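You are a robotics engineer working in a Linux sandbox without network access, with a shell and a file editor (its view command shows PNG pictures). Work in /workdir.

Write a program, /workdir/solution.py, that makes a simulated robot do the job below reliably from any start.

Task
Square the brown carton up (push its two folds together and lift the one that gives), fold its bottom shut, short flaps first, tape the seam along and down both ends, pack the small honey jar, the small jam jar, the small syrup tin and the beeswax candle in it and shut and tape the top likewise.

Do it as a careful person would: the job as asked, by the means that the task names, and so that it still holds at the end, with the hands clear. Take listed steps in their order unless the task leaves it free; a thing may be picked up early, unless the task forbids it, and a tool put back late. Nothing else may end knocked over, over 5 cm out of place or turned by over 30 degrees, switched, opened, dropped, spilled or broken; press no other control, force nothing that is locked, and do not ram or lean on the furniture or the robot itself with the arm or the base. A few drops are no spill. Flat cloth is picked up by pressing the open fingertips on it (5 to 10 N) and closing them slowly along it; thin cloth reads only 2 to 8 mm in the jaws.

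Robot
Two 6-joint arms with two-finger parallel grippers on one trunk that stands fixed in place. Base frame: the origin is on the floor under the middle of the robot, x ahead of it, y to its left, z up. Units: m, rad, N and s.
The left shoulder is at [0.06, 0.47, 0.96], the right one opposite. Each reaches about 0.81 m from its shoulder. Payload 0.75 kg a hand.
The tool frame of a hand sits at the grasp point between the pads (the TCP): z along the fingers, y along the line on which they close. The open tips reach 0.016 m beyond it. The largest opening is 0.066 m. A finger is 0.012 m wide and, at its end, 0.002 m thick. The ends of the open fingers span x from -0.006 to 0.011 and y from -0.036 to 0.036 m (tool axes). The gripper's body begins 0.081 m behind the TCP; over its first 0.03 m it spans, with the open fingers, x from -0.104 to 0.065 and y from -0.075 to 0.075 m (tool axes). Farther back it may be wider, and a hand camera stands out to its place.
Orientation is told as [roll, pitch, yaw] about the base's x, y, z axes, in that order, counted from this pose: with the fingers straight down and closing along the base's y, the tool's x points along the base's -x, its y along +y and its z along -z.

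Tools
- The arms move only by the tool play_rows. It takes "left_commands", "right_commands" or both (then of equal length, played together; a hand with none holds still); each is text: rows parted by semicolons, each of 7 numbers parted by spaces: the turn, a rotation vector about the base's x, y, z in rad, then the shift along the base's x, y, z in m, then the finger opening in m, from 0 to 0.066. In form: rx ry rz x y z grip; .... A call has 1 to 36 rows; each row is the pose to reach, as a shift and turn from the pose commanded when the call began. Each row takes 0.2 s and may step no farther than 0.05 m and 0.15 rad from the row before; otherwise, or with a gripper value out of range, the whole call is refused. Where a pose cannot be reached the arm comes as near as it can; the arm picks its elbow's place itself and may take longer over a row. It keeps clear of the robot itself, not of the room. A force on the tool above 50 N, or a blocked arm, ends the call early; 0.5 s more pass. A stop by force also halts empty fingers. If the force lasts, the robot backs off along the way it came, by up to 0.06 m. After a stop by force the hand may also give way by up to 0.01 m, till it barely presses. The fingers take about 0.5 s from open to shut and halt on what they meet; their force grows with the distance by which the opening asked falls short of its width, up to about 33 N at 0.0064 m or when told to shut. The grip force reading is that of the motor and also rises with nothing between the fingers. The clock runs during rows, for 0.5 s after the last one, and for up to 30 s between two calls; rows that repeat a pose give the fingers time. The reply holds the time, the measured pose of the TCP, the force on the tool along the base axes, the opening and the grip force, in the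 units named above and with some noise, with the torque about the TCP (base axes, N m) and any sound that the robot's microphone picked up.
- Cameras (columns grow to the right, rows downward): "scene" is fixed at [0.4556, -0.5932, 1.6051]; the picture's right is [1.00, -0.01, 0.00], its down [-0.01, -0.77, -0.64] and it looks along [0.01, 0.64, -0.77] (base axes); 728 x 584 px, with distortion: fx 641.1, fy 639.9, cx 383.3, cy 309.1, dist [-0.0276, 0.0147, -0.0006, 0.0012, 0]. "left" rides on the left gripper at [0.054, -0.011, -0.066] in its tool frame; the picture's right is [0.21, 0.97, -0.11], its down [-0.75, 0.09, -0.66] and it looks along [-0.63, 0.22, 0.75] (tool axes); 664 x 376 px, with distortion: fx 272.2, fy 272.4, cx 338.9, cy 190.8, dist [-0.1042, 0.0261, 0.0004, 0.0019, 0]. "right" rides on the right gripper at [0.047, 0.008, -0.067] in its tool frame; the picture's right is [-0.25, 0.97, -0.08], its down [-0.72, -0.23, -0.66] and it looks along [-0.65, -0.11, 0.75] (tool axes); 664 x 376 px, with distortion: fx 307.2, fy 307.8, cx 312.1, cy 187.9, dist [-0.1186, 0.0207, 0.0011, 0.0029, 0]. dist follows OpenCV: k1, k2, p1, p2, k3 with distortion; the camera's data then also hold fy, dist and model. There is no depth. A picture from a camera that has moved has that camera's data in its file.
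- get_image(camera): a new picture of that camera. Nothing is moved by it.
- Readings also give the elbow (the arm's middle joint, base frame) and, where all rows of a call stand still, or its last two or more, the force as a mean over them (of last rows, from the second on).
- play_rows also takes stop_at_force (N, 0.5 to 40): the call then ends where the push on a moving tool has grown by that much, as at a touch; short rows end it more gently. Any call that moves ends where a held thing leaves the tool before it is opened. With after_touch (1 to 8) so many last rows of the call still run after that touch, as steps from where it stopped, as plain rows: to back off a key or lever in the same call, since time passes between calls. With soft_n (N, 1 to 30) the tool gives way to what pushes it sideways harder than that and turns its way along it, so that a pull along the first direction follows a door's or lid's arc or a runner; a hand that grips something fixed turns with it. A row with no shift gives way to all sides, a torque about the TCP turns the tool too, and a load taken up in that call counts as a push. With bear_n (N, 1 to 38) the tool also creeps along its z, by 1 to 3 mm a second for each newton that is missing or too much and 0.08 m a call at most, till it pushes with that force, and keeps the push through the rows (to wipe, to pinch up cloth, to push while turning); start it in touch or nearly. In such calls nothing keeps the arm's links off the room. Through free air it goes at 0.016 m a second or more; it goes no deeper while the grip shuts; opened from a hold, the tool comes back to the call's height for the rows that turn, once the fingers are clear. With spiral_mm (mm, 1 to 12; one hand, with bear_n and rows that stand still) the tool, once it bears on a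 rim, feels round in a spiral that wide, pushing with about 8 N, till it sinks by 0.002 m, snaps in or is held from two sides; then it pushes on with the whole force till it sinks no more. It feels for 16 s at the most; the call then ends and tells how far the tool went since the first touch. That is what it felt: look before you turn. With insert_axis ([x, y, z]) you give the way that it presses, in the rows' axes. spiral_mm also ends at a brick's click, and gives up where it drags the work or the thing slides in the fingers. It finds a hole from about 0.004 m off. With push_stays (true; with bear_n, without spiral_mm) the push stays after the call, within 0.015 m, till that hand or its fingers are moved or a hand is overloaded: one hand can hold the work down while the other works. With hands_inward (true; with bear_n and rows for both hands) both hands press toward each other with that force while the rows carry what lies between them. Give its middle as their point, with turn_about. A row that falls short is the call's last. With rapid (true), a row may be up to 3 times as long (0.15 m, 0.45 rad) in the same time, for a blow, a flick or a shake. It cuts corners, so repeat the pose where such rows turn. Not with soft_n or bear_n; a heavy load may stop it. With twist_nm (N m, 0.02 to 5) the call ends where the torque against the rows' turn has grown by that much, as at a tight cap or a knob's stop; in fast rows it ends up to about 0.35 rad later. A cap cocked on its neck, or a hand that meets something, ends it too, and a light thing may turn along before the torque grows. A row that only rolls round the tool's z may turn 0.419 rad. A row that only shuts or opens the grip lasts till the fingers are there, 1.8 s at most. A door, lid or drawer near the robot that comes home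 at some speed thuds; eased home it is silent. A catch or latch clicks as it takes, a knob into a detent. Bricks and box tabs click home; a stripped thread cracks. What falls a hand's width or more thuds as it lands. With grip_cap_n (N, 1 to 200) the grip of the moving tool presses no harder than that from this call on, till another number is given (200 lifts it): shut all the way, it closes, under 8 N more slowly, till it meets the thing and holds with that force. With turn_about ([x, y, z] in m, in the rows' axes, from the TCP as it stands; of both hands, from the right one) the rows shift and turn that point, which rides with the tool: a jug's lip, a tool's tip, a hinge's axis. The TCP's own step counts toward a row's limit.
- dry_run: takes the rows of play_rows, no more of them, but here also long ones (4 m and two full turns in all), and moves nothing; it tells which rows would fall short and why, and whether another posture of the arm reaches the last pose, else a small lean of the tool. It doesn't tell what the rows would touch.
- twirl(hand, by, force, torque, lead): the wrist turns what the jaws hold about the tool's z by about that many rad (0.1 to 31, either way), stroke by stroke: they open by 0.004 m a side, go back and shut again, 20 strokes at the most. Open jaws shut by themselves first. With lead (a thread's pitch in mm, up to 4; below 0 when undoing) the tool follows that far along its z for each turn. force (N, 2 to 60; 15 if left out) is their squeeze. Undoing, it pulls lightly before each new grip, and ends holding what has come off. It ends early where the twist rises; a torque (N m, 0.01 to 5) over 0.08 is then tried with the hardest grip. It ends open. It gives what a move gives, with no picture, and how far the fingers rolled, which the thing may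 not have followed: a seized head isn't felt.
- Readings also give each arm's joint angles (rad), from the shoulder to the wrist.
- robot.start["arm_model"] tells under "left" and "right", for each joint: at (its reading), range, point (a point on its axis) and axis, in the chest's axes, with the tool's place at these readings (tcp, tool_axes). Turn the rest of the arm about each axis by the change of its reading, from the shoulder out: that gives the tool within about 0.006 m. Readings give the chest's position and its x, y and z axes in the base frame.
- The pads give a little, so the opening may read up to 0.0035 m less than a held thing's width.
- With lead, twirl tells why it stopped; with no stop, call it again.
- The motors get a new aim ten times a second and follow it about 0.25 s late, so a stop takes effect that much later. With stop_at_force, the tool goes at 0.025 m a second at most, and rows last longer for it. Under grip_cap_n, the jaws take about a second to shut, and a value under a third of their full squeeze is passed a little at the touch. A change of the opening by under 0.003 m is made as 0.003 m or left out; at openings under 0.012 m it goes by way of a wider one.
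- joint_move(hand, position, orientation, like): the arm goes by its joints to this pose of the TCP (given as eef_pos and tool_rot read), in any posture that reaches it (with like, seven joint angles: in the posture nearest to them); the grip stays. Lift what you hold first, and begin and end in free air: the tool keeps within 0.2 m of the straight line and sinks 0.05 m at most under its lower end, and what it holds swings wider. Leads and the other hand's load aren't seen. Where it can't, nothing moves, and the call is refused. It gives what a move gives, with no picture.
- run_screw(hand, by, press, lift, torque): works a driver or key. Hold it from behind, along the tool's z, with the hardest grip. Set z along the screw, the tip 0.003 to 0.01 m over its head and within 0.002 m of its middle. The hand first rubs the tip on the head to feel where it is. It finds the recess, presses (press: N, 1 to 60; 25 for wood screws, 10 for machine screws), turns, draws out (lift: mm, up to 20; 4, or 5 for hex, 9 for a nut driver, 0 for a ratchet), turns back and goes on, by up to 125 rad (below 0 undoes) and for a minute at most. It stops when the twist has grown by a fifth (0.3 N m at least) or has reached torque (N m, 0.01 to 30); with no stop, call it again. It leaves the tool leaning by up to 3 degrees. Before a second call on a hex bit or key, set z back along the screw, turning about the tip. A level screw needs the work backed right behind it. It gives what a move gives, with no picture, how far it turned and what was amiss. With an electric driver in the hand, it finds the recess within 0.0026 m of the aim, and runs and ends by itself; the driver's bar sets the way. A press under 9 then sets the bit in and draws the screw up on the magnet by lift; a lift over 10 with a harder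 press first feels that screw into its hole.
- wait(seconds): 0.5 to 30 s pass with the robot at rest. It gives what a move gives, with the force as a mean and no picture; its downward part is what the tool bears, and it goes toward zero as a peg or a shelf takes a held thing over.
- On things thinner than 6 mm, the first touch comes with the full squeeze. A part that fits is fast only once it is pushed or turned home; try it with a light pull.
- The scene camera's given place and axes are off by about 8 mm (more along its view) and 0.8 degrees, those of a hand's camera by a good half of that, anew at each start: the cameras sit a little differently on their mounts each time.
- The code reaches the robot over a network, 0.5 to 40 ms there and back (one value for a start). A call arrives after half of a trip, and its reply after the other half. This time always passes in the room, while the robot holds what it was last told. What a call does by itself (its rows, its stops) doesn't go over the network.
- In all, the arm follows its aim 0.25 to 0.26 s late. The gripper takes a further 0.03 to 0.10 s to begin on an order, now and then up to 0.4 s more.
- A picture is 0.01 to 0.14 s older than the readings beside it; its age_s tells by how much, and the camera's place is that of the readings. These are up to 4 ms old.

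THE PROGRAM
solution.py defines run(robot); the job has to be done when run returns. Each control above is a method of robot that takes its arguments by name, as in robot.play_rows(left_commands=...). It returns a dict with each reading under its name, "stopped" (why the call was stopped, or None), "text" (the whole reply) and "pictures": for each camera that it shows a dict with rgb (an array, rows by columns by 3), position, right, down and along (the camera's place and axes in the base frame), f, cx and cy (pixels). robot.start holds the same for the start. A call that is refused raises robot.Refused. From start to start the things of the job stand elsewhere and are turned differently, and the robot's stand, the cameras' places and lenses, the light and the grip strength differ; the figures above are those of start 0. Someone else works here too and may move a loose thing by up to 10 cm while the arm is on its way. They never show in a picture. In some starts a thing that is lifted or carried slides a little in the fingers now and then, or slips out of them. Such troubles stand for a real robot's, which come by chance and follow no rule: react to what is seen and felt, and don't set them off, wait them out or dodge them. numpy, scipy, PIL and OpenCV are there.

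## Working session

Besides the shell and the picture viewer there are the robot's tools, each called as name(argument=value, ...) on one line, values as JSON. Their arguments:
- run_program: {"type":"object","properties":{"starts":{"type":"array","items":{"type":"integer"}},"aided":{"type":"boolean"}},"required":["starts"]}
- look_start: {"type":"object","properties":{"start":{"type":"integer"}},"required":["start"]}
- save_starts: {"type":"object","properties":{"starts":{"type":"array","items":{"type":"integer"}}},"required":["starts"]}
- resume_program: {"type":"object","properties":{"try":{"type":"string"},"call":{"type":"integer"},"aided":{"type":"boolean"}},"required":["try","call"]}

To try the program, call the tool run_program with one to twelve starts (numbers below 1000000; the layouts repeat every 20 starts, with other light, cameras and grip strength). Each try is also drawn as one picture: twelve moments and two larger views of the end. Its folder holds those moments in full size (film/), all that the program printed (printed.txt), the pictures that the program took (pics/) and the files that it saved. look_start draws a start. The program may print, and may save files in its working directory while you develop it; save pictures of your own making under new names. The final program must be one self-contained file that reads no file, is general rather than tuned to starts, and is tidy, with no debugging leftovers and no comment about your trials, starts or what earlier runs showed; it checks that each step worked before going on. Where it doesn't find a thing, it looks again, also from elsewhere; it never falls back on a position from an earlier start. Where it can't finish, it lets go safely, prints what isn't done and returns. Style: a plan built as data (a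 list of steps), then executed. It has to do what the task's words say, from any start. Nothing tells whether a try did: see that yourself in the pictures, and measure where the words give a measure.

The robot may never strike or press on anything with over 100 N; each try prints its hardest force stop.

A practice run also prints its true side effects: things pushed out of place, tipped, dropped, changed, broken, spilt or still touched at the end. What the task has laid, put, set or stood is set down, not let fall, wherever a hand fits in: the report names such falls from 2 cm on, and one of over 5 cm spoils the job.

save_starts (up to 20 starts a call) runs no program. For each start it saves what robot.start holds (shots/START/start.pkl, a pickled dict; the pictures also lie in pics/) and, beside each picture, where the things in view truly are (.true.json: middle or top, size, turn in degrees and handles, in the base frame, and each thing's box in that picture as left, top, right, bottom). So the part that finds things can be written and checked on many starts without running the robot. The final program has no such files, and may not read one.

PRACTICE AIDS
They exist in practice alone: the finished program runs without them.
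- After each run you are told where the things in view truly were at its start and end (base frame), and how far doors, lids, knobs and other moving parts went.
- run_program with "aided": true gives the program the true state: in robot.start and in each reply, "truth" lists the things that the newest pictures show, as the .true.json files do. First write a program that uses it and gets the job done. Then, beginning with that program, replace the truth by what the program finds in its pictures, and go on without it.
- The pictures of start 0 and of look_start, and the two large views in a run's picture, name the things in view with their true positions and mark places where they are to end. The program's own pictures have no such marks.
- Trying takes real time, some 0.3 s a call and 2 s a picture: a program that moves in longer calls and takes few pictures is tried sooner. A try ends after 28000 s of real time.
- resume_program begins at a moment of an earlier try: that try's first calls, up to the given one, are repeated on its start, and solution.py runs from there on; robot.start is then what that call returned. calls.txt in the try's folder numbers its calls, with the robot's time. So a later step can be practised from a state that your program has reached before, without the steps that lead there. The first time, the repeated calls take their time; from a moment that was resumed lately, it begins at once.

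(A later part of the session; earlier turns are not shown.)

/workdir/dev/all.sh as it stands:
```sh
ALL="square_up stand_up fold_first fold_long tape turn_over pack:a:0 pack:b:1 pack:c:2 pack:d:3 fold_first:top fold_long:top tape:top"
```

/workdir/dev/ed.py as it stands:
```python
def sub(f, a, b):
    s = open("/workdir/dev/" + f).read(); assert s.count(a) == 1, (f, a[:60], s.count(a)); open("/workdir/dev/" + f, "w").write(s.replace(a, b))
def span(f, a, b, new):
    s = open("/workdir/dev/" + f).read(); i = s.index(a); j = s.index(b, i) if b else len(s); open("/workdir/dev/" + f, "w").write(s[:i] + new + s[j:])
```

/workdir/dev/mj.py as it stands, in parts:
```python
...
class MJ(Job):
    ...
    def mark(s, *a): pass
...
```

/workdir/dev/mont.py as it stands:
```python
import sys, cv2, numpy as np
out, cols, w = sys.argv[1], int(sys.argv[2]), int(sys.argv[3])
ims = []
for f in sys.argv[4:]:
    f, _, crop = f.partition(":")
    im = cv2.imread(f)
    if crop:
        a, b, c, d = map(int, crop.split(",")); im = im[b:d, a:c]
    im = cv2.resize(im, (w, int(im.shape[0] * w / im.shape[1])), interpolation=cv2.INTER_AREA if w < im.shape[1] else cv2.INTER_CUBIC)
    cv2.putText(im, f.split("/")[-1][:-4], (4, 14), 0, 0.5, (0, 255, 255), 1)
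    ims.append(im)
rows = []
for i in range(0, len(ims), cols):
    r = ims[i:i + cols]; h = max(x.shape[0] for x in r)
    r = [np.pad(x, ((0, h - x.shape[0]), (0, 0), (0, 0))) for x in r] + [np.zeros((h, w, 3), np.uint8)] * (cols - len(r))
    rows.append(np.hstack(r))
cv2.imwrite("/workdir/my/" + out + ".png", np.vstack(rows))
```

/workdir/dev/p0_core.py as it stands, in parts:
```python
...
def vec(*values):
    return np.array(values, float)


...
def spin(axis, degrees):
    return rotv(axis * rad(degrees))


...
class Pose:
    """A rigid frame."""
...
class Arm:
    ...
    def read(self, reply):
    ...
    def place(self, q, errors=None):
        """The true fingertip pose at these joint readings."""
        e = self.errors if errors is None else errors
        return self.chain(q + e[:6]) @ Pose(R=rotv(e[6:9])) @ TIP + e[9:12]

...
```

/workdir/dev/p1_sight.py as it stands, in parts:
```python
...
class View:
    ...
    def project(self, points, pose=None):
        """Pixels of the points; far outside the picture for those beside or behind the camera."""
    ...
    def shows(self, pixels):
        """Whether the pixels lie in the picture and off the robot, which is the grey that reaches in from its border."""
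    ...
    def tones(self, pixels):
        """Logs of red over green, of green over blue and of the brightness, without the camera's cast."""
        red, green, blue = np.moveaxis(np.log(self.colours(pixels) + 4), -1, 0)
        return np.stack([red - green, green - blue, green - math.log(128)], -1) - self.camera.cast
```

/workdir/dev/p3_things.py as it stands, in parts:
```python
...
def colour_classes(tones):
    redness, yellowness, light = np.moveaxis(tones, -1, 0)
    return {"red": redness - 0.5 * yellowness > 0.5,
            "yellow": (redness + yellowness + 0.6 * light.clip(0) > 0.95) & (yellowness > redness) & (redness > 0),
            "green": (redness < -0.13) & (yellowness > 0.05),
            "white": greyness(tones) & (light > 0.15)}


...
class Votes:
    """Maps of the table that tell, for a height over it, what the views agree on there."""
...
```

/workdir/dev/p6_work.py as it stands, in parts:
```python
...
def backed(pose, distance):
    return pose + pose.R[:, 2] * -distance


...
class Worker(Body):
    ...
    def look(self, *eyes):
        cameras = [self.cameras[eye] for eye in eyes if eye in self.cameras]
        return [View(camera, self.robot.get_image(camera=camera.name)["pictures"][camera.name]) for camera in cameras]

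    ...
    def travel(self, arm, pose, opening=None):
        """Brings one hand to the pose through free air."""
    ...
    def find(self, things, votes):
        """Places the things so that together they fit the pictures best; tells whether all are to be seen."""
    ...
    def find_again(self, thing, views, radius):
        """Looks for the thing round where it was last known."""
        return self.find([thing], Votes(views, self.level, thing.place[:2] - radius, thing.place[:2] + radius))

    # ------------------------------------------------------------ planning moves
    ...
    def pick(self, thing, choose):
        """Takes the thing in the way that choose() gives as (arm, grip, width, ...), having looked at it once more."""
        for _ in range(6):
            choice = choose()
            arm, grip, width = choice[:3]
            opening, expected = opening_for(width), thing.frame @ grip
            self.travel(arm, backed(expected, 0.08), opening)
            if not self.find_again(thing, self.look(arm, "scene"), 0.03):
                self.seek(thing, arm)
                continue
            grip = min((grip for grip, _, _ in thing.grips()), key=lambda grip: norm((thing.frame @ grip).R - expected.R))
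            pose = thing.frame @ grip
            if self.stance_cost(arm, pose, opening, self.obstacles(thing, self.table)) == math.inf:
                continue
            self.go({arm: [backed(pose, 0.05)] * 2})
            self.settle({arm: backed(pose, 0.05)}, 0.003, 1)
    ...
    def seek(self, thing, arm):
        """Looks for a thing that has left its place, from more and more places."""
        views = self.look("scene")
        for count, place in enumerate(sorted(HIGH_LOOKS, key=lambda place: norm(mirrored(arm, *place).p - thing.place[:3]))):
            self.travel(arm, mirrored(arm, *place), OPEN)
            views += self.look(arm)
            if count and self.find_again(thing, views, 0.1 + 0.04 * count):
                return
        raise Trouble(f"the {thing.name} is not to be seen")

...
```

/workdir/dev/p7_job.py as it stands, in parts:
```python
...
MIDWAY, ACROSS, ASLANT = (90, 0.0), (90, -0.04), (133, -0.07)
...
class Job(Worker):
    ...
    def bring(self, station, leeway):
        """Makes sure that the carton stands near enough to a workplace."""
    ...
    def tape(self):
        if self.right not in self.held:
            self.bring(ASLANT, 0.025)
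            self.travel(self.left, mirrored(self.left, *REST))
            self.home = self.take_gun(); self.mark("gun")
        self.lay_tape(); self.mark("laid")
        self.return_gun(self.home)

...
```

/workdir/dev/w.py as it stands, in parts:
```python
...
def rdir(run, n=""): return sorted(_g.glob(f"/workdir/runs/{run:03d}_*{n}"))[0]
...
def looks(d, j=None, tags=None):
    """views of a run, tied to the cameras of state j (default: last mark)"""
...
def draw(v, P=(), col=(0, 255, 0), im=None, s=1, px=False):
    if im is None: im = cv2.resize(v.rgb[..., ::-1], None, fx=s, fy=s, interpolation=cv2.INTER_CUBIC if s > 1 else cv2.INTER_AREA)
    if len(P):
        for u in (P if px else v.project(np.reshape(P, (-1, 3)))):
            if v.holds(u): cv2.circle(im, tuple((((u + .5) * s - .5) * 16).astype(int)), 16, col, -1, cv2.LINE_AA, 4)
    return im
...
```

```bash
cd /workdir/dev; cat p1_sight.py p3_things.py; f=($(ls ../runs/080_start27/pics/*_right.png | tail -n 19)); echo ${f[@]:0:5}; python3 mont.py a 2 600 ${f[@]:1:2}
```

```text
# ---------------------------------------------------------------- cameras

CARD_TONE = vec(0.19, 0.31, 0.15)


class Camera:
    """A camera, and what is learnt about it: how it truly sits and in what tone it shows the card."""

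    def __init__(self, name, arm=None):
        self.name, self.arm = name, arm
        self.errors = np.zeros(6)
        self.cast = np.zeros(3)


class View:
    """One picture, and where it was taken from."""

    def __init__(self, camera, picture):
        self.camera = camera
        u, _, v = np.linalg.svd(np.column_stack([picture["right"], picture["down"], picture["along"]]))
        self.mount = Pose(picture["position"], u @ v)
        if camera.arm:
            self.mount, self.q = camera.arm.reading.inv() @ self.mount, camera.arm.q
        self.focus = vec(picture["f"], picture.get("fy", picture["f"]))
        self.centre = vec(picture["cx"], picture["cy"])
        self.lens = np.array(picture.get("dist", np.zeros(5)), float)
        self.rgb = np.asarray(picture["rgb"])
        self.smooth = cv2.GaussianBlur(self.rgb.astype(np.float32), (0, 0), 0.8)
        self.size = vec(*self.rgb.shape[1::-1])
        self.free = None

    @property
    def pose(self):
        arm, errors = self.camera.arm, self.camera.errors
        holder = arm.place(self.q) @ TIP.inv() if arm else Pose()
        return holder @ self.mount @ Pose(errors[:3], rotv(errors[3:]))

    def project(self, points, pose=None):
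        """Pixels of the points; far outside the picture for those beside or behind the camera."""
        local = (pose or self.pose).inv() @ points
        ahead = local[..., 2] > 0.4 * np.linalg.norm(local, axis=-1)
        x, y = np.moveaxis(local[..., :2] / np.where(ahead, local[..., 2], 1.0)[..., None], -1, 0)
        k1, k2, p1, p2, k3 = self.lens
        r = x * x + y * y
        swell = 1 + r * (k1 + r * (k2 + r * k3))
        bent = np.stack([x * swell + 2 * p1 * x * y + p2 * (r + 2 * x * x),
                         y * swell + 2 * p2 * x * y + p1 * (r + 2 * y * y)], -1)
        return np.where(ahead[..., None], bent * self.focus + self.centre, -1e4)

    def holds(self, pixels):
        return np.all((pixels > 2) & (pixels < self.size - 3), axis=-1)

    def shows(self, pixels):
        """Whether the pixels lie in the picture and off the robot, which is the grey that reaches in from its border."""
        if self.free is None:
            tones = self.tones(lattice(*map(np.arange, self.size)))
            grey = (greyness(tones) & (tones[..., 2] < 0.15)).astype(np.uint8)
            _, patches = cv2.connectedComponents(np.pad(cv2.morphologyEx(grey, cv2.MORPH_OPEN, np.ones((5, 5))), 1, constant_values=1))
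            self.free = cv2.dilate((patches == patches[0, 0]).astype(np.uint8), np.ones((7, 7)))[1:-1, 1:-1] == 0
        return self.free[tuple(np.moveaxis(np.clip(pixels + 0.5, 0, self.size - 1).astype(int), -1, 0))]

    def colours(self, pixels):
        flat = pixels.reshape(-1, 2).astype(np.float32)
        rows = np.resize(flat, (len(flat) // 256 + 1, 256, 2))
        colours = cv2.remap(self.smooth, rows, None, cv2.INTER_LINEAR, borderMode=cv2.BORDER_REPLICATE)
        return colours.reshape(-1, 3)[:len(flat)].reshape(*pixels.shape[:-1], 3)

    def tones(self, pixels):
        """Logs of red over green, of green over blue and of the brightness, without the camera's cast."""
        red, green, blue = np.moveaxis(np.log(self.colours(pixels) + 4), -1, 0)
        return np.stack([red - green, green - blue, green - math.log(128)], -1) - self.camera.cast


# ---------------------------------------------------------------- loose things

def colour_classes(tones):
    redness, yellowness, light = np.moveaxis(tones, -1, 0)
    return {"red": redness - 0.5 * yellowness > 0.5,
            "yellow": (redness + yellowness + 0.6 * light.clip(0) > 0.95) & (yellowness > redness) & (redness > 0),
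            "green": (redness < -0.13) & (yellowness > 0.05),
            "white": greyness(tones) & (light > 0.15)}


def ring(radius, height, x=0.0, y=0.0, count=12):
    angles = np.arange(count) * 2 * np.pi / count
    return np.column_stack([x + radius * np.cos(angles), y + radius * np.sin(angles), np.full(count, height)])


def stroke(start, end, count=8):
    return np.linspace(start, end, count)


class Solid:
    """A box; with a radius, grown by that much round its upright edges."""

    def __init__(self, pose, half, radius=0.0):
        self.pose, self.half, self.radius = pose, np.array(half, float), radius

    def distance(self, points):
        x, y, z = np.moveaxis(np.abs((points - self.pose.p) @ self.pose.R) - self.half, -1, 0)
        return self.corner(self.corner(x, y) - self.radius, z)

    @staticmethod
    def corner(a, b):
        return np.where((a > 0) & (b > 0), np.hypot(a, b), np.maximum(a, b))


class Part:
    """An upright part of a thing: a box of size (length, width), or a cylinder of size (diameter,)."""

    def __init__(self, size, low, high, x=0.0, y=0.0, shows=True):
        self.size, self.low, self.high, self.middle, self.shows = size, low, high, vec(x, y, 0), shows
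        if len(size) == 1:
            self.corners = ring(size[0] * 0.503, 0, x, y, 28)
        else:
            ends = self.middle + vec(*size, 0) / 2 * [(1, 1, 0), (-1, 1, 0), (-1, -1, 0), (1, -1, 0), (1, 1, 0)]
            self.corners = np.vstack([stroke(a, b, round(norm(b - a) / 0.006) + 1)[1:] for a, b in zip(ends, ends[1:])])

    def solid(self, frame):
        pose, height = frame @ Pose(self.middle + Z * (self.low + self.high) / 2), self.high - self.low
        if len(self.size) == 1:
            return Solid(pose, (0, 0, height / 2), self.size[0] / 2)
        return Solid(pose, vec(*self.size, height) / 2)

    def outline(self, eye):
        """Points on the edges that show from the eye, each with the ways along the edge and out from it."""
        along = np.roll(self.corners, -1, axis=0) - self.corners
        middles = self.corners + along / 2
        along /= np.linalg.norm(along, axis=1, keepdims=True)
        out = np.cross(along, Z)
        facing = np.sum((eye - middles) * out, axis=1) > 0
        rows = [np.hstack([middles + Z * self.high, along, out])[facing | (eye[2] > self.high)],
                np.hstack([middles + Z * self.low, along, out])[facing | (eye[2] < self.low)]]
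        for i in np.flatnonzero(facing != np.roll(facing, 1)):
            rows += [np.r_[self.corners[i] + Z * z, Z, out[i]] for z in np.arange(self.low + 0.004, self.high - 0.002, 0.006)]
        return np.vstack(rows)


class Thing:
    """Something that stands on the table. Probes (colour, weight, points) find it; its parts' edges place it exactly."""

    def __init__(self, name, probes, parts=(), yaws=(0,), rim=None):
        self.name, self.probes, self.parts, self.yaws, self.rim = name, probes, parts, yaws, rim
        self.place = None

    @property
    def frame(self):
        return table_frame(self.place)

    def solids(self):
        return [part.solid(self.frame) for part in self.parts]


class Leaflet(Thing):
    """The leaning board; its place is the middle of its lower edge."""

    def solids(self):
        return [Solid(self.frame @ Pose(R=spin(Y, 36)) @ Pose((0.05, 0, 0.165)), (0.05, 0.22, 0.165))]


class Item(Thing):
    """Something to pack. Its first part is its body; the rim is that of the part which shows most from above."""

    weight = 1.3

    def __init__(self, name, colour, top_weight, parts, yaws=(0,), rim=0):
        probes = [(colour, 0.4, ring(0.018, 0.03)), (colour, top_weight, ring(0.014, 0.062)), (colour, -0.3, ring(0.045, 0.03))]
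        super().__init__(name, probes, parts, yaws, parts[rim])
        size, self.height = parts[0].size, parts[-1].high
        self.is_round = len(size) == 1
        self.balls = vec(*((side * (size[0] - size[-1]) * 0.6, 0, z, size[-1] / 2)
                           for side in (-1, 1) for z in (size[-1] / 2, self.height - size[-1] / 2)))

    def grips(self):
        """Ways to hold it: the fingertips' pose in its frame, its width there, and a cost."""
        turns = range(0, 360, 15 if self.is_round else 90)
        return [(Pose(Z * (self.rim.high - 0.01), aim(turn, tilt, roll)) @ TIP, self.parts[0].size[0 if turn % 180 else -1],
                 abs(tilt - 15) / 100 + roll / 1000 + 0.1 * (turn % 180 and not self.is_round))
                for turn in turns for tilt in (5, 15, 22, 30, 42) for roll in (0, 180)]


class Gun(Thing):
    """The tape gun; x runs from the handle to the nose, z is up as it lies."""

    weight, is_round, roller = 4.4, False, vec(0.1415, -0.0505, 0.029)
    balls = vec(*((x, -0.0168, 0.029, 0.018) for x in np.linspace(-0.14, -0.04, 5)), *np.c_[ring(0.027, 0.029, 0.037, 0.0095, 6), [0.03] * 6],
                (0.105, -0.03, 0.029, 0.029), (0.1415, -0.0505, 0.015, 0.014), (0.1415, -0.0505, 0.042, 0.014))

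    def __init__(self):
        super().__init__(
            "tape gun",
            [("red", 0.35, ring(0.026, 0.055, 0.037, 0.0095)), ("yellow", 0.3, ring(0.045, 0.055, 0.037, 0.0095)),
             ("red", 0.35, stroke((-0.145, -0.0168, 0.03), (-0.04, -0.0168, 0.03)))],
            [Part((0.12, 0.022), 0.013, 0.045, -0.0935, -0.0168), Part((0.106,), 0.005, 0.053, 0.037, 0.0095),
             Part((0.073,), 0.053, 0.054, 0.037, 0.0095), Part((0.075, 0.07), 0, 0.056, 0.116, -0.03, shows=False)],
            range(0, 360, 5))

    def grips(self):
        return [(Pose((-0.05, -0.0168, 0.029), aim(turn, 0, 180)) @ TIP, 0.022, abs(turn) / 20) for turn in (0, 6, -6, 11, -11)]


def make_things():
    honey = Item("honey jar", "yellow", -0.3, [Part((0.052,), 0.001, 0.054), Part((0.049,), 0.060, 0.068)], rim=1)
    jam = Item("jam jar", "red", -0.3, [Part((0.052,), 0.001, 0.048), Part((0.049,), 0.054, 0.062)], rim=1)
    tin = Item("syrup tin", "green", 0.2, [Part((0.052, 0.036), 0.001, 0.062), Part((0.02,), 0.066, 0.071)], range(0, 180, 10))
    candle = Item("candle", "yellow", 0.2, [Part((0.0448,), 0.001, 0.055)])
    leaflet = Leaflet("leaflet", [("white", 1.0, stroke((0.015, -0.2, 0.01), (0.015, 0.2, 0.01), 40)),
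                                  ("white", -1.0, stroke((-0.012, -0.2, 0.0), (-0.012, 0.2, 0.0), 40)),
                                  ("white", -0.3, stroke((0.01, -0.225, 0.01), (0.01, 0.225, 0.01), 2))], yaws=range(-60, 61, 3))
    return (honey, jam, tin, candle), Gun(), leaflet


class Votes:
    """Maps of the table that tell, for a height over it, what the views agree on there."""

    CELL = 0.003

    def __init__(self, views, level, low=(0.14, -0.78), high=(0.92, 0.78)):
        self.views, self.maps = views, {}
        self.grid = lattice(*(np.arange(a, b, self.CELL) for a, b in zip(low, high)), [level])[:, :, 0]

    def layer(self, height):
        """The share of each colour, and under "edge" the way that edges run, as a complex number of twice their angle."""
        if height not in self.maps:
            sums, seen = {}, 0
            for view in self.views:
                pixels = view.project((self.grid + Z * height).astype(np.float32))
                (ux, vx), (uy, vy) = (np.moveaxis(np.gradient(pixels, axis=axis), -1, 0) for axis in (0, 1))
                weight = np.sqrt(np.abs(ux * vy - uy * vx)).clip(0, 2) / 2 * view.shows(pixels)
                colours = contrasts(view.colours(pixels))
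                slope = np.gradient(colours, axis=0) + 1j * np.gradient(colours, axis=1)
                found = dict(colour_classes(view.tones(pixels)),
                             edge=np.sum(slope ** 2, axis=2) / (np.sum(np.abs(slope) ** 2, axis=2) + 0.04))
                sums = {name: sums.get(name, 0) + weight * value for name, value in found.items()}
                seen = seen + weight
            self.maps[height] = {name: np.pad(value / np.maximum(seen, 0.5 + len(self.views) / 10), 80) for name, value in sums.items()}
        return self.maps[height]

    def clear_of(self, solids, margin):
        return np.all([solid.distance(self.grid + Z * 0.03) > margin for solid in solids], axis=0)

    def gather(self, name, points, factors):
        votes, (rows, columns) = self.layer(points[0, 2])[name], self.grid.shape[:2]
        shifts = np.round(points[:, :2] / self.CELL).astype(int) + 80
        return sum(votes[i:i + rows, j:j + columns] * factor for (i, j), factor in zip(shifts, factors)).real / len(points)

    def scores(self, thing):
        """For each cell, how well the thing fits there, and at which yaw."""
        if thing not in self.maps:
            best, yaws = np.full(self.grid.shape[:2], -1.0), np.zeros(self.grid.shape[:2])
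            for yaw in thing.yaws:
                turn = spin(Z, yaw).T
                score = sum(self.gather(colour, points @ turn, itertools.repeat(weight)) for colour, weight, points in thing.probes)
                if thing.rim:
                    points, _, out = np.hsplit(thing.rim.outline(Z)[:len(thing.rim.corners)], 3)
                    score = score + self.gather("edge", points @ turn, (out @ turn @ (1, -1j, 0)) ** 2)
                yaws[score > best] = rad(yaw)
                best = np.maximum(best, score)
            self.maps[thing] = best, yaws
        return self.maps[thing]

    def search(self, thing, allowed=True):
        scores, yaws = self.scores(thing)
        scores = np.where(allowed, scores, -1)
        cell = np.unravel_index(scores.argmax(), scores.shape)
        return scores[cell], np.r_[self.grid[cell], yaws[cell]]


def contrasts(colours):
    """Colours on a scale on which a change of hue counts for more than one of brightness."""
    roots = np.sqrt(colours)
    return roots - 0.6 * roots.mean(axis=-1, keepdims=True)


def strongest_edges(view, points, along, out, reach):
    """For each edge point: the sharpest change of colour across it within reach, the step across, and the change."""
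    pixels, normals = across(view, points, along, out)
    span = reach * view.focus[0] / np.linalg.norm(points - view.pose.p, axis=1) + 2
    offsets = np.arange(-math.ceil(span.max()) - 1, math.ceil(span.max()) + 1.1, 0.5)
    colours = contrasts(view.colours(pixels[:, None] + offsets[:, None] * normals[:, None]))
    change = np.linalg.norm(colours[:, 4:] - colours[:, :-4], axis=2)
    offsets = offsets[2:-2]
    best = (change * np.exp(-0.5 * (offsets / span[:, None]) ** 2) * (np.abs(offsets) <= span[:, None])).argmax(axis=1)
    found = pixels + offsets[best, None] * normals
    return found, normals, span, change[np.arange(len(best)), best] * view.shows(pixels) * view.shows(found)


def thing_edges(view, thing, frame, reach):
    rows = np.vstack([part.outline(frame.inv() @ view.pose.p) for part in thing.parts if part.shows])
    points, along, out = np.hsplit(rows, 3)
    found, normals, span, change = strongest_edges(view, frame @ points, along @ frame.R.T, out @ frame.R.T, reach)
    good = change > 0.5
    return points[good], found[good], (normals / (1 + span / 2)[:, None])[good]


def refine(thing, views, place, reaches):
    """Fits the place to the thing's edges; returns how many edge points agree with it."""
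    def misses():
        frame = table_frame(place)
        return np.concatenate([np.sum((view.project(frame @ points, pose) - found) * weights, axis=1)
                               for view, pose, (points, found, weights) in zip(views, poses, edges)])

    poses, expected = [view.pose for view in views], place.copy()
    for reach in reaches:
        edges = [thing_edges(view, thing, table_frame(place), reach) for view in views]
        adjust([(place, expected, vec(0.02, 0.02, 0.0005, 0.5 if len(thing.yaws) > 1 else 1e-4))], misses)
    return np.sum(np.exp(-(2 * misses()) ** 2))


def locate(thing, votes, allowed=True):
    """Finds the thing in the votes' views; tells whether it is there."""
    score, place = votes.search(thing, allowed)
    thing.score = score
    if score < 0.58:
        return False
    if thing.parts:
        views = [view for view in votes.views if view.holds(view.project(place[:3] + Z * 0.03))]
        views = sorted(views, key=lambda view: norm(view.pose.p - place[:3]) / view.focus[0])[:8]
        thing.support = refine(thing, views, place, (0.004, 0.002, 0.001))
    thing.place = place
    return True


def bare_table(votes, flat):
    """Where the views agree on bare table top, in the tone that it has round the flat carton, or on card."""
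    rim = flat @ (ring(1, 0, count=60) * (0.2, 0.28, 0) - Y * 0.085)
    samples = np.vstack([view.tones(pixels[view.holds(pixels)]) for view in votes.views for pixels in [view.project(rim)]])
    wood = np.median(samples[~greyness(samples)], axis=0)
    bare, seen = 0, 0
    for view in votes.views:
        pixels = view.project(votes.grid)
        tones = view.tones(pixels)
        other = np.any(list(colour_classes(tones).values()), axis=0) | greyness(tones)
        strength = tones[..., :2] @ wood[:2] / (wood[:2] @ wood[:2])
        alike = ((np.linalg.norm(tones[..., :2] - strength[..., None] * wood[:2], axis=-1) < 0.05)
                 & (strength > 0.55) & (strength < 1.35) & (np.abs(tones[..., 2] - wood[2]) < 0.55))
        alike |= cardness(tones) > 0.5
        bare = bare + (view.shows(pixels) & alike)
        seen = seen + (view.shows(pixels) & (alike | ~other))
    return (bare >= 3) & (bare > 0.6 * seen)


def best_run(values):
    """First and last index of the stretch with the greatest sum."""
    sums = np.r_[0, np.cumsum(values)]
    end = np.argmax(sums - np.minimum.accumulate(sums))
    return np.argmin(sums[:end + 1]), end - 1


def find_table(votes, flat):
    """The table as the rectangle that holds most bare top and least else, and the spots on it that are surely table."""
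    bare = bare_table(votes, flat)
    gains, points = np.where(bare[::2, ::2], 1.0, -0.7).ravel(), votes.grid[::2, ::2].reshape(-1, 3) - flat.p
    best = (0, None)
    for yaw in range(-44, 45):
        cells = np.round((points @ spin(Z, yaw))[:, :2] / 0.01).astype(int) + 150
        limits = np.array([(140, 160), (130, 160)])
        for axis in (1, 0, 1, 0):
            band = (cells[:, 1 - axis] >= limits[1 - axis, 0]) & (cells[:, 1 - axis] <= limits[1 - axis, 1])
            profile = np.bincount(cells[band, axis], gains[band])
            limits[axis] = best_run(profile - 1e-6)
        gain = profile[limits[0, 0]:limits[0, 1] + 1].sum()
        if gain > best[0]:
            middle = flat.p + spin(Z, yaw) @ vec(*(limits.mean(axis=1) - 150) * 0.01, -0.4)
            best = (gain, Solid(Pose(middle, spin(Z, yaw)), (*(np.ptp(limits, axis=1) + 1) * 0.005, 0.4)))
    sure = (cv2.blur(bare.astype(float), (31, 31)) > 0.7) & (best[1].distance(votes.grid - Z * 0.1) < -0.055)
    return best[1], votes.grid[::5, ::5][sure[::5, ::5]]
../runs/080_start27/pics/187_right.png ../runs/080_start27/pics/191_right.png ../runs/080_start27/pics/195_right.png ../runs/080_start27/pics/197_right.png ../runs/080_start27/pics/199_right.png
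```

View /workdir/my/a.png

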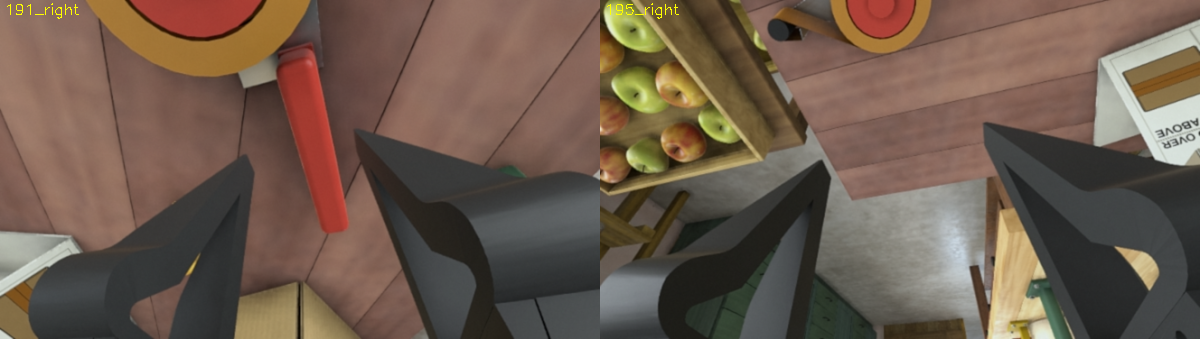

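```bash
cd /workdir/dev; cat > e.py <<'E'
from ed import *
sub("p3_things.py", "    weight = 1.3\n", "    weight, vantage = 1.3, Pose(Z * -0.08)\n")
sub("p3_things.py", "    weight, is_round, roller = 4.4, False, vec(0.1415, -0.0505, 0.029)\n", "    weight, vantage = 4.4, Pose((0.04, 0, -0.08), spin(Y, 28))\n    is_round, roller = False, vec(0.1415, -0.0505, 0.029)\n")
sub("p6_work.py", "self.travel(arm, backed(expected, 0.08), opening)", "self.travel(arm, expected @ thing.vantage, opening)")
sub("p7_job.py", "            self.bring(ASLANT, 0.025)\n", "            self.bring(ASLANT, 0.025); self.mark(\"aslant\")\n")
E
PYTHONPATH=. python3 e.py; ./m2 "square_up stand_up fold_first fold_long tape" | cut -c1-200; ./mkd survey square_up stand_up fold_first fold_long tape
```

```text
ok:  0:319s/7s 1:301s/7s 2:280s/5s 3:294s/5s 4:305s/7s 5:273s/4s 6:284s/5s 7:280s/6s 8:292s/6s 9:296s/7s 10:283s/5s 11:299s/7s 12:302s/5s 13:285s/5s 14:274s/4s 15:283s/5s 16:285s/5s 17:285s/6s 18:292s
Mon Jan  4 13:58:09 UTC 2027
```

resume_program(try="080_start27", call=145, aided=true)

```text
start 27: the program ran to its end; ended at 334 s after 63 calls; force stops 0; side effects: none; picture: runs/081_start27/film.png
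truly, at the start (base frame, m): small honey jar middle [0.351, 0.247, 0.775], turned -174.0 degrees; brown carton inside top [0.392, 0.017, 0.829], turned -102.0 degrees; small jam jar middle [0.483, 0.26, 0.772], turned 170.0 degrees; small syrup tin middle [0.303, -0.389, 0.776], turned 125.0 degrees; beeswax candle middle [0.565, -0.293, 0.77], turned 32.0 degrees; brown carton left bottom flap middle [0.354, 0.061, 0.75], turned to 0.0 degrees (shut 90.0, open 0.0); brown carton front bottom flap middle [0.343, 0.027, 0.743], turned to 0.0 degrees (shut 90.0, open 0.0); brown carton left wall middle [0.442, 0.042, 0.75], turned to 2.0 degrees (shut 90.0, open 0.0); brown carton back bottom flap middle [0.308, -0.139, 0.752], turned to 0.0 degrees (shut 90.0, open 0.0); brown carton right bottom flap middle [0.305, -0.174, 0.746], turned to -0.0 degrees (shut 90.0, open 0.0); brown carton left top flap middle [0.53, 0.024, 0.75], turned to 0.0 degrees (shut 90.0, open 0.0); brown carton back wall middle [0.4, -0.158, 0.752], turned to 178.0 degrees (shut 90.0, open 0.0); brown carton front top flap middle [0.527, -0.011, 0.743], turned to 0.0 degrees (shut 90.0, open 0.0); brown carton right wall middle [0.393, -0.193, 0.746], turned to 2.0 degrees (shut 90.0, open 0.0); brown carton back top flap middle [0.492, -0.178, 0.752], turned to 0.0 degrees (shut 90.0, open 0.0); brown carton right top flap middle [0.481, -0.211, 0.746], turned to -0.0 degrees (shut 90.0, open 0.0)
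truly, at the end (base frame, m): brown carton middle [0.35, -0.126, 0.877], turned -47.0 degrees; small honey jar middle [0.298, 0.271, 0.775], turned -174.0 degrees; brown carton inside top [0.413, -0.066, 0.922], turned -47.0 degrees; small jam jar middle [0.415, 0.287, 0.772], turned 170.0 degrees; small syrup tin middle [0.303, -0.389, 0.776], turned 125.0 degrees; beeswax candle middle [0.565, -0.293, 0.77], turned 32.0 degrees; red tape gun middle [0.522, -0.478, 0.77], turned -63.0 degrees; apple middle [0.489, -0.827, 0.737], turned 94.0 degrees; brown carton right wall middle [0.499, -0.157, 0.877], turned to 88.0 degrees (shut 90.0, open 0.0); apple middle [0.579, -0.834, 0.739], turned 93.0 degrees
truly, parts that move: brown carton left bottom flap turns from 90 (shut) to 0 (open) degrees: 0 at the start, 0 to 99.5 on the way, 88.7 at the end; brown carton front bottom flap turns from 90 (shut) to 0 (open) degrees: 0 at the start, 0 to 90.3 on the way, 46.2 at the end; brown carton left wall turns from 90 (shut) to 0 (open) degrees: 2 at the start, 2 to 88.7 on the way, 88 at the end; brown carton back bottom flap turns from 90 (shut) to 0 (open) degrees: 0 at the start, 0 to 90.3 on the way, 52.7 at the end; brown carton right bottom flap turns from 90 (shut) to 0 (open) degrees: -0 at the start, -0 to 97.3 on the way, 88.8 at the end; brown carton left top flap turns from 90 (shut) to 0 (open) degrees: 0 at the start, 0 to 0 on the way, 0 at the end; brown carton back wall turns from 90 (shut) to 0 (open) degrees: 178 at the start, 91.3 to 178 on the way, 92 at the end; brown carton front top flap turns from 90 (shut) to 0 (open) degrees: 0 at the start, 0 to 2.7 on the way, 1.1 at the end
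resumed 080_start27 fold_long 0.0002
TROUBLE tape the fingers do not get hold of the tape gun [1650, 1587, 1829, 1237]
```

```bash
cd /workdir/dev; ./nt 81 aslant
```

```text
== 081_start27
MARK aslant call 14 t=266.8
again 2 False ta0.26/649(0,-1,0)
again 3 True ta1.00/108(-1,1,2)
again 2 False ta0.26/108(-1,1,2)
again 3 True ta1.00/121(-1,1,1)
again 2 False ta0.26/121(-1,1,1)
again 3 True ta1.00/103(-1,2,3)
again 2 False ta0.26/103(-1,2,3)
again 3 True ta1.00/99(-1,2,3)
again 2 False ta0.26/99(-1,2,3)
again 3 True ta1.00/121(-1,0,1)
again 2 False ta0.26/121(-1,0,1)
again 3 True ta1.00/104(-1,2,3)
TROUBLE the fingers do not get hold of the tape gun
```

```bash
cd /workdir/dev; cat > t.py <<'E'
exec(open("w.py").read())
j, V = looks(rdir(81)); V = [v for v in V if v.tag == "aslant"][:2]
g = j.gun; ims = []
for v in V:
    P = np.vstack([g.frame @ p for _, _, p in g.probes]); im = draw(v, P); v.shows(v.project(P)); im[~v.free.T] //= 2; ims.append(cv2.resize(im, (600, 400)))
    for c, w, p in g.probes:
        px = v.project(g.frame @ p); print(v.camera.name, c, v.shows(px).mean(), colour_classes(v.tones(px))[c].mean(), np.median(v.tones(px), axis=0))
cv2.imwrite("/workdir/my/b.png", np.hstack(ims))
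E
python3 t.py; grep -n "def greyness" -A22 p*.py
```

```text
right red 1.0 1.0 [ 1.021  0.096 -0.697]
right yellow 0.8333333333333334 1.0 [ 0.392  0.732 -0.076]
right red 0.875 1.0 [ 1.081  0.134 -0.83 ]
scene red 1.0 1.0 [ 1.005  0.102 -0.631]
scene yellow 0.8333333333333334 0.9166666666666666 [ 0.379  0.691 -0.009]
scene red 0.5 0.5 [ 0.441  0.01  -0.738]
p2_flat.py:9:def greyness(tones):
p2_flat.py-10-    """Whether the tones may be the robot's own."""
p2_flat.py-11-    return np.hypot(tones[..., 0], tones[..., 1]) < 0.15
p2_flat.py-12-
p2_flat.py-13-
p2_flat.py-14-def lattice(*axes):
p2_flat.py-15-    return np.stack(np.meshgrid(*axes, indexing="ij"), -1)
p2_flat.py-16-
p2_flat.py-17-
p2_flat.py-18-def adjust(unknowns, misses, rounds=2):
p2_flat.py-19-    """Robust least squares, in place. Unknowns are (values, expected values, spreads); misses count in their spreads."""
p2_flat.py-20-    for _ in range(rounds):
p2_flat.py-21-        base, slopes = misses(), []
p2_flat.py-22-        for values, _, spreads in unknowns:
p2_flat.py-23-            for i, spread in enumerate(spreads):
p2_flat.py-24-                values[i] += spread * 1e-3
p2_flat.py-25-                slopes.append((misses() - base) * 1e3)
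p2_flat.py-26-                values[i] -= spread * 1e-3
p2_flat.py-27-        slopes = np.array(slopes)
p2_flat.py-28-        weighted = slopes / (1 + (2 * base) ** 2)
p2_flat.py-29-        drift = np.concatenate([(values - expected) / spreads for values, expected, spreads in unknowns])
p2_flat.py-30-        steps = np.linalg.solve(weighted @ slopes.T + np.eye(len(drift)), -weighted @ base - drift)
p2_flat.py-31-        for values, _, spreads in unknowns:
```

View /workdir/my/b.png

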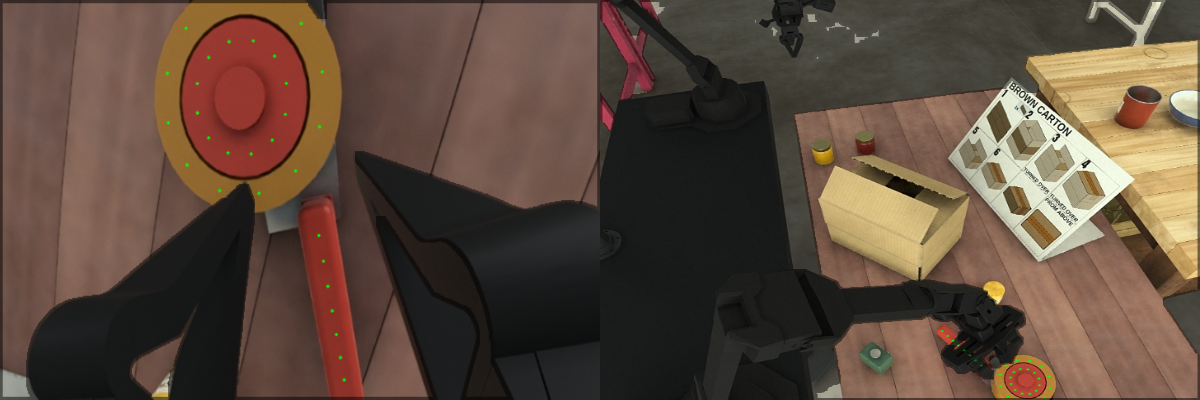

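```bash
cd /workdir/dev; cat > e.py <<'E'
from ed import *
sub("p6_work.py", "        return self.find([thing], Votes(views, self.level, thing.place[:2] - radius, thing.place[:2] + radius))\n",
"""        reach = radius + max(np.abs(points[:, :2]).max() for _, _, points in thing.probes)
        return self.find([thing], Votes(views, self.level, thing.place[:2] - reach, thing.place[:2] + reach))
""")
sub("p6_work.py", 'self.look(arm, "scene"), 0.03)', 'self.look(arm, "scene"), 0.01)')
sub("p6_work.py", "0.1 + 0.04 * count", "0.06 + 0.04 * count")
E
PYTHONPATH=. python3 e.py; ./mkd survey square_up stand_up fold_first fold_long tape
```

```text
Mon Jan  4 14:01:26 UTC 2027
```

resume_program(try="081_start27", call=159, aided=true)

```text
start 27: the program ran to its end; ended at 378 s after 59 calls; force stops 0; side effects: none; picture: runs/082_start27/film.png
truly, at the start (base frame, m): small honey jar middle [0.351, 0.247, 0.775], turned -174.0 degrees; brown carton inside top [0.392, 0.017, 0.829], turned -102.0 degrees; small jam jar middle [0.483, 0.26, 0.772], turned 170.0 degrees; small syrup tin middle [0.303, -0.389, 0.776], turned 125.0 degrees; beeswax candle middle [0.565, -0.293, 0.77], turned 32.0 degrees; brown carton left bottom flap middle [0.354, 0.061, 0.75], turned to 0.0 degrees (shut 90.0, open 0.0); brown carton front bottom flap middle [0.343, 0.027, 0.743], turned to 0.0 degrees (shut 90.0, open 0.0); brown carton left wall middle [0.442, 0.042, 0.75], turned to 2.0 degrees (shut 90.0, open 0.0); brown carton back bottom flap middle [0.308, -0.139, 0.752], turned to 0.0 degrees (shut 90.0, open 0.0); brown carton right bottom flap middle [0.305, -0.174, 0.746], turned to -0.0 degrees (shut 90.0, open 0.0); brown carton left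 top flap middle [0.53, 0.024, 0.75], turned to 0.0 degrees (shut 90.0, open 0.0); brown carton back wall middle [0.4, -0.158, 0.752], turned to 178.0 degrees (shut 90.0, open 0.0); brown carton front top flap middle [0.527, -0.011, 0.743], turned to 0.0 degrees (shut 90.0, open 0.0); brown carton right wall middle [0.393, -0.193, 0.746], turned to 2.0 degrees (shut 90.0, open 0.0); brown carton back top flap middle [0.492, -0.178, 0.752], turned to 0.0 degrees (shut 90.0, open 0.0); brown carton right top flap middle [0.481, -0.211, 0.746], turned to -0.0 degrees (shut 90.0, open 0.0)
truly, at the end (base frame, m): brown carton middle [0.35, -0.123, 0.877], turned -47.0 degrees; small honey jar middle [0.298, 0.271, 0.775], turned -174.0 degrees; brown carton inside top [0.413, -0.063, 0.922], turned -47.0 degrees; small jam jar middle [0.415, 0.287, 0.772], turned 170.0 degrees; small syrup tin middle [0.303, -0.389, 0.776], turned 125.0 degrees; beeswax candle middle [0.565, -0.293, 0.77], turned 32.0 degrees; red tape gun middle [0.522, -0.479, 0.77], turned -60.0 degrees; brown carton back bottom flap middle [0.449, -0.038, 0.928], turned to 90.3 degrees (shut 90.0, open 0.0); brown carton back wall middle [0.48, -0.008, 0.877], turned to 92.1 degrees (shut 90.0, open 0.0); brown carton left bottom flap middle [0.36, -0.009, 0.924], turned to 90.2 degrees (shut 90.0, open 0.0); brown carton left wall middle [0.332, 0.023, 0.877], turned to 87.9 degrees (shut 90.0, open 0.0); brown carton front bottom flap middle [0.381, -0.093, 0.928], turned to 90.2 degrees (shut 90.0, open 0.0); brown carton right bottom flap middle [0.47, -0.122, 0.924], turned to 90.0 degrees (shut 90.0, open 0.0); brown carton back top flap middle [0.48, -0.009, 0.784], turned to 1.1 degrees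 (shut 90.0, open 0.0); brown carton left top flap middle [0.332, 0.023, 0.787], turned to -0.0 degrees (shut 90.0, open 0.0); brown carton right wall middle [0.499, -0.154, 0.877], turned to 87.9 degrees (shut 90.0, open 0.0)
truly, parts that move: brown carton left bottom flap turns from 90 (shut) to 0 (open) degrees: 0 at the start, 0 to 90.2 on the way, 90.2 at the end; brown carton front bottom flap turns from 90 (shut) to 0 (open) degrees: 0 at the start, 0 to 90.3 on the way, 90.2 at the end; brown carton left wall turns from 90 (shut) to 0 (open) degrees: 2 at the start, 2 to 88 on the way, 87.9 at the end; brown carton back bottom flap turns from 90 (shut) to 0 (open) degrees: 0 at the start, 0 to 90.3 on the way, 90.3 at the end; brown carton right bottom flap turns from 90 (shut) to 0 (open) degrees: -0 at the start, -0 to 90 on the way, 90 at the end; brown carton left top flap turns from 90 (shut) to 0 (open) degrees: 0 at the start, 0 to 0 on the way, -0 at the end; brown carton back wall turns from 90 (shut) to 0 (open) degrees: 178 at the start, 92 to 178 on the way, 92.1 at the end; brown carton front top flap turns from 90 (shut) to 0 (open) degrees: 0 at the start, -0.4 to 2.3 on the way, -0.4 at the end
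resumed 081_start27 aslant 0.0002
```

```bash
cd /workdir/dev; ./nt 82 aslant
```

```text
== 082_start27
MARK aslant call 5 t=268.8
again 2 True ta1.00/139(1,0,0)
picked tape gun right w0.022 score 1.00
MARK gun call 14 t=288.1
guess (0,0,0) yaw0 sh-2/-2 fl(53,89,46,89)/(53,89,46,89) dz-2
held L(-1,20,57) e(-7,-22,58) F(-4,-24,28) R(-123,-442,315) e(-1,-3,0) F(7,-7,-4) kb=90 fb=90 lb=90 lw=88 rb=90 | (-2,-1,0) yaw0 sh-2/-2
MARK start call 20 t=300.3
roll -1 (1,-134,-40) F(10,-8,-9) true(4,-137,-44) slip(2,1,-2)(1,1) carton(2,2,0)
TEXT 22 heard: rip
roll -3 (1,-132,-40) F(8,-12,-9) true(5,-137,-44) slip(1,1,-2)(2,2) carton(2,2,0)
roll -4 (1,-131,-41) F(9,-13,-9) true(3,-136,-45) slip(1,1,-1)(1,2) carton(2,2,0)
TEXT 24 heard: rip
roll -4 (2,-131,-29) F(0,-4,-12) true(5,-137,-33) slip(1,1,-2)(2,2) carton(2,2,0)
TEXT 25 heard: rip
roll -4 (2,-131,-12) F(0,-6,-12) true(7,-138,-19) slip(1,2,-2)(2,2) carton(2,2,0)
swoop (2,-108,29) F(11,-4,-5) true(7,-108,26) slip(2,0,-2)(2,1) carton(2,-3,0)
TEXT 27 heard: rip
roll 1 (-4,-111,13) F(3,0,8) true(0,-112,10) slip(2,0,-2)(2,1) carton(2,-3,0)
roll 0 (-2,-112,13) F(3,-1,12) true(-2,-112,10) slip(2,0,-1)(1,1) carton(2,-3,0)
roll 0 (-2,-112,13) F(4,-2,12) true(-2,-112,10) slip(2,0,-1)(0,1) carton(2,-3,0)
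TEXT 30 heard: rip
roll 0 (-3,-80,13) F(7,-3,5) true(-2,-80,10) slip(2,0,-1)(1,1) carton(2,-3,0)
TEXT 31 heard: rip
roll 1 (-3,-45,13) F(8,-2,6) true(-2,-45,10) slip(2,0,-1)(1,1) carton(2,-3,0)
roll 1 (-5,-42,13) F(-2,0,-7) true(-3,-43,10) slip(2,1,-2)(1,1) carton(2,-3,0)
roll 0 (-1,-41,13) F(1,0,10) true(-2,-40,10) slip(2,0,0)(0,1) carton(2,-3,0)
roll 0 (-1,-41,13) F(0,0,10) true(-2,-40,10) slip(2,0,-1)(0,1) carton(2,-3,0)
TEXT 36 heard: rip, rip
roll 0 (0,-16,13) F(-7,-1,5) true(0,-15,10) slip(2,0,-1)(0,1) carton(2,-3,0)
TEXT 37 heard: rip
roll 1 (0,11,13) F(-8,-4,4) true(0,11,11) slip(2,-1,-1)(0,1) carton(2,-3,0)
TEXT 38 heard: rip
roll 0 (0,38,13) F(-6,-4,4) true(-1,38,11) slip(2,-1,-1)(0,1) carton(2,-3,0)
TEXT 39 heard: rip, rip
roll 0 (0,65,12) F(-6,-6,4) true(1,65,10) slip(2,-1,-2)(0,1) carton(2,-3,0)
TEXT 40 heard: rip
roll -1 (-2,93,10) F(-7,-7,4) true(-3,91,11) slip(1,-1,-2)(0,2) carton(2,-3,0)
TEXT 41 heard: rip
roll -5 (-3,120,7) F(-7,-8,4) true(0,114,11) slip(1,0,-3)(1,4) carton(2,-3,0)
swoop (1,157,-9) F(1,1,0) true(4,158,-11) slip(2,-2,-3)(1,1) carton(2,-3,0)
again L(23,8,57) e(-4,-16,58) F(1,-13,32) R(17,319,153) e(-1,2,3) F(2,1,-1) kb=90 fb=90 lb=90 lw=88 rb=90 | (-2,-2,0) yaw-0 sh-2/-2
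roll -1 (1,135,-10) F(10,12,-8) true(4,136,-13) slip(2,-3,-3)(0,0) carton(2,-3,0)
TEXT 45 heard: rip
roll -2 (1,133,-12) F(8,14,-7) true(2,136,-15) slip(2,-3,-2)(0,0) carton(2,-3,0)
roll -3 (1,133,-12) F(8,16,-7) true(1,136,-17) slip(2,-4,-2)(0,0) carton(2,-3,0)
TEXT 47 heard: rip
roll -3 (0,132,-27) F(1,7,0) true(1,135,-32) slip(3,-3,-3)(0,0) carton(2,-3,0)
TEXT 48 heard: rip
roll -3 (0,132,-46) F(1,6,1) true(2,136,-52) slip(2,-4,-3)(0,-1) carton(2,-3,0)
TEXT 49 heard: snap
swoop (4,168,71) F(0,1,-10) true(5,175,65) slip(4,-4,-2)(0,-1) carton(2,-3,0)
MARK laid call 50 t=358.8
feel [-1.8 -1.3 -0.1  1.4] (1,1,3)
put tape gun (2,0,8)
MARK tape call 59 t=378.4
```

```bash
cd /workdir/dev; ls ../runs/082_start27/film; python3 -c "
import cv2; im=cv2.imread('../runs/082_start27/film.png'); print(im.shape); h=im.shape[0]; cv2.imwrite('../my/a.png', im[int(h*0.55):])"
```

```text
00_241s.png
01_254s.png
02_267s.png
03_269s.png
04_276s.png
05_291s.png
06_291s.png
07_311s.png
08_329s.png
09_347s.png
10_365s.png
11_378s.png
(1000, 1280, 3)
```

View /workdir/my/a.png

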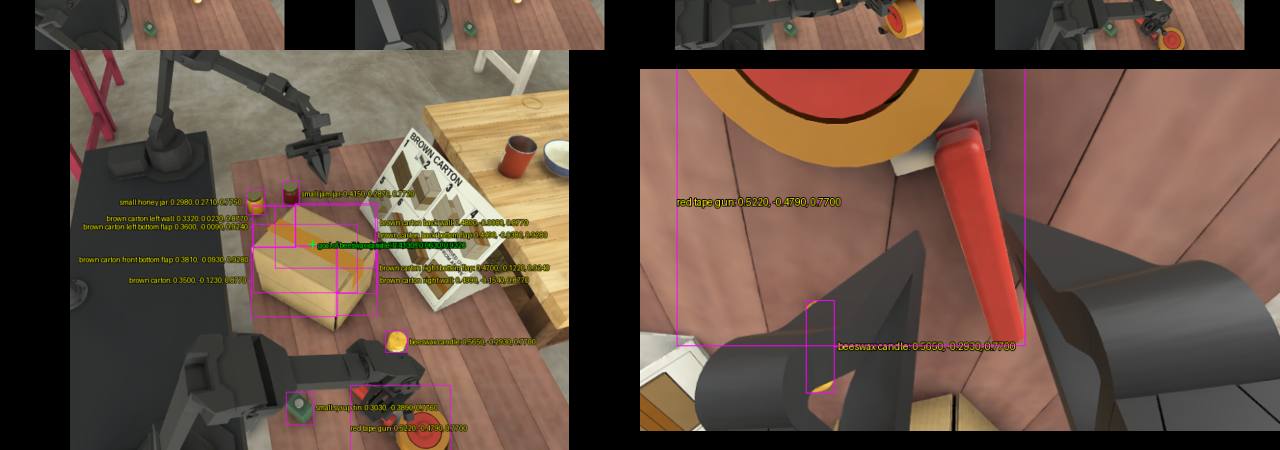

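```bash
cd /workdir/dev; . ./all.sh; ./mkd survey $ALL
```

```text
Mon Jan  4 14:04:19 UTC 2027
```

resume_program(try="082_start27", call=218, aided=true)

```text
start 27: the program ran to its end; ended at 858 s after 269 calls; force stops 0; side effects: none; picture: runs/083_start27/film.png
truly, at the start (base frame, m): small honey jar middle [0.351, 0.247, 0.775], turned -174.0 degrees; brown carton inside top [0.392, 0.017, 0.829], turned -102.0 degrees; small jam jar middle [0.483, 0.26, 0.772], turned 170.0 degrees; small syrup tin middle [0.303, -0.389, 0.776], turned 125.0 degrees; beeswax candle middle [0.565, -0.293, 0.77], turned 32.0 degrees; brown carton left bottom flap middle [0.354, 0.061, 0.75], turned to 0.0 degrees (shut 90.0, open 0.0); brown carton front bottom flap middle [0.343, 0.027, 0.743], turned to 0.0 degrees (shut 90.0, open 0.0); brown carton left wall middle [0.442, 0.042, 0.75], turned to 2.0 degrees (shut 90.0, open 0.0); brown carton back bottom flap middle [0.308, -0.139, 0.752], turned to 0.0 degrees (shut 90.0, open 0.0); brown carton right bottom flap middle [0.305, -0.174, 0.746], turned to -0.0 degrees (shut 90.0, open 0.0); brown carton left top flap middle [0.53, 0.024, 0.75], turned to 0.0 degrees (shut 90.0, open 0.0); brown carton back wall middle [0.4, -0.158, 0.752], turned to 178.0 degrees (shut 90.0, open 0.0); brown carton front top flap middle [0.527, -0.011, 0.743], turned to 0.0 degrees (shut 90.0, open 0.0); brown carton right wall middle [0.393, -0.193, 0.746], turned to 2.0 degrees (shut 90.0, open 0.0); brown carton back top flap middle [0.492, -0.178, 0.752], turned to 0.0 degrees (shut 90.0, open 0.0); brown carton right top flap middle [0.481, -0.211, 0.746], turned to -0.0 degrees (shut 90.0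, open 0.0)
truly, at the end (base frame, m): brown carton middle [0.48, -0.005, 0.793], turned -48.0 degrees; small jam jar middle [0.441, -0.145, 0.779], turned 44.0 degrees; beeswax candle middle [0.388, -0.088, 0.773], turned 163.0 degrees; red tape gun middle [0.523, -0.48, 0.77], turned -62.0 degrees; brown carton front top flap middle [0.448, -0.034, 0.844], turned to 90.3 degrees (shut 90.0, open 0.0); brown carton left top flap middle [0.366, -0.006, 0.84], turned to 90.0 degrees (shut 90.0, open 0.0); brown carton left wall middle [0.336, 0.025, 0.793], turned to 87.7 degrees (shut 90.0, open 0.0); brown carton back top flap middle [0.387, -0.097, 0.844], turned to 90.2 degrees (shut 90.0, open 0.0); brown carton right top flap middle [0.469, -0.125, 0.84], turned to 90.0 degrees (shut 90.0, open 0.0); brown carton back bottom flap middle [0.387, -0.097, 0.743], turned to 90.0 degrees (shut 90.0, open 0.0); brown carton right bottom flap middle [0.469, -0.125, 0.746], turned to 89.7 degrees (shut 90.0, open 0.0); brown carton right wall middle [0.499, -0.156, 0.793], turned to 87.7 degrees (shut 90.0, open 0.0); brown carton back wall middle [0.355, -0.126, 0.793], turned to 92.3 degrees (shut 90.0, open 0.0); carton leaflet middle [0.757, 0.004, 0.874], turned -78.0 degrees
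truly, parts that move: brown carton left bottom flap turns from 90 (shut) to 0 (open) degrees: 0 at the start, 0 to 90.2 on the way, 89.7 at the end; brown carton front bottom flap turns from 90 (shut) to 0 (open) degrees: 0 at the start, 0 to 90.3 on the way, 90 at the end; brown carton left wall turns from 90 (shut) to 0 (open) degrees: 2 at the start, 2 to 89.6 on the way, 87.7 at the end; brown carton back bottom flap turns from 90 (shut) to 0 (open) degrees: 0 at the start, 0 to 90.3 on the way, 90 at the end; brown carton right bottom flap turns from 90 (shut) to 0 (open) degrees: -0 at the start, -0 to 90 on the way, 89.7 at the end; brown carton left top flap turns from 90 (shut) to 0 (open) degrees: 0 at the start, 0 to 143.6 on the way, 90 at the end; brown carton back wall turns from 90 (shut) to 0 (open) degrees: 178 at the start, 90.4 to 178 on the way, 92.3 at the end; brown carton front top flap turns from 90 (shut) to 0 (open) degrees: 0 at the start, -0.7 to 90.3 on the way, 90.3 at the end
resumed 082_start27 tape 0.0002
```

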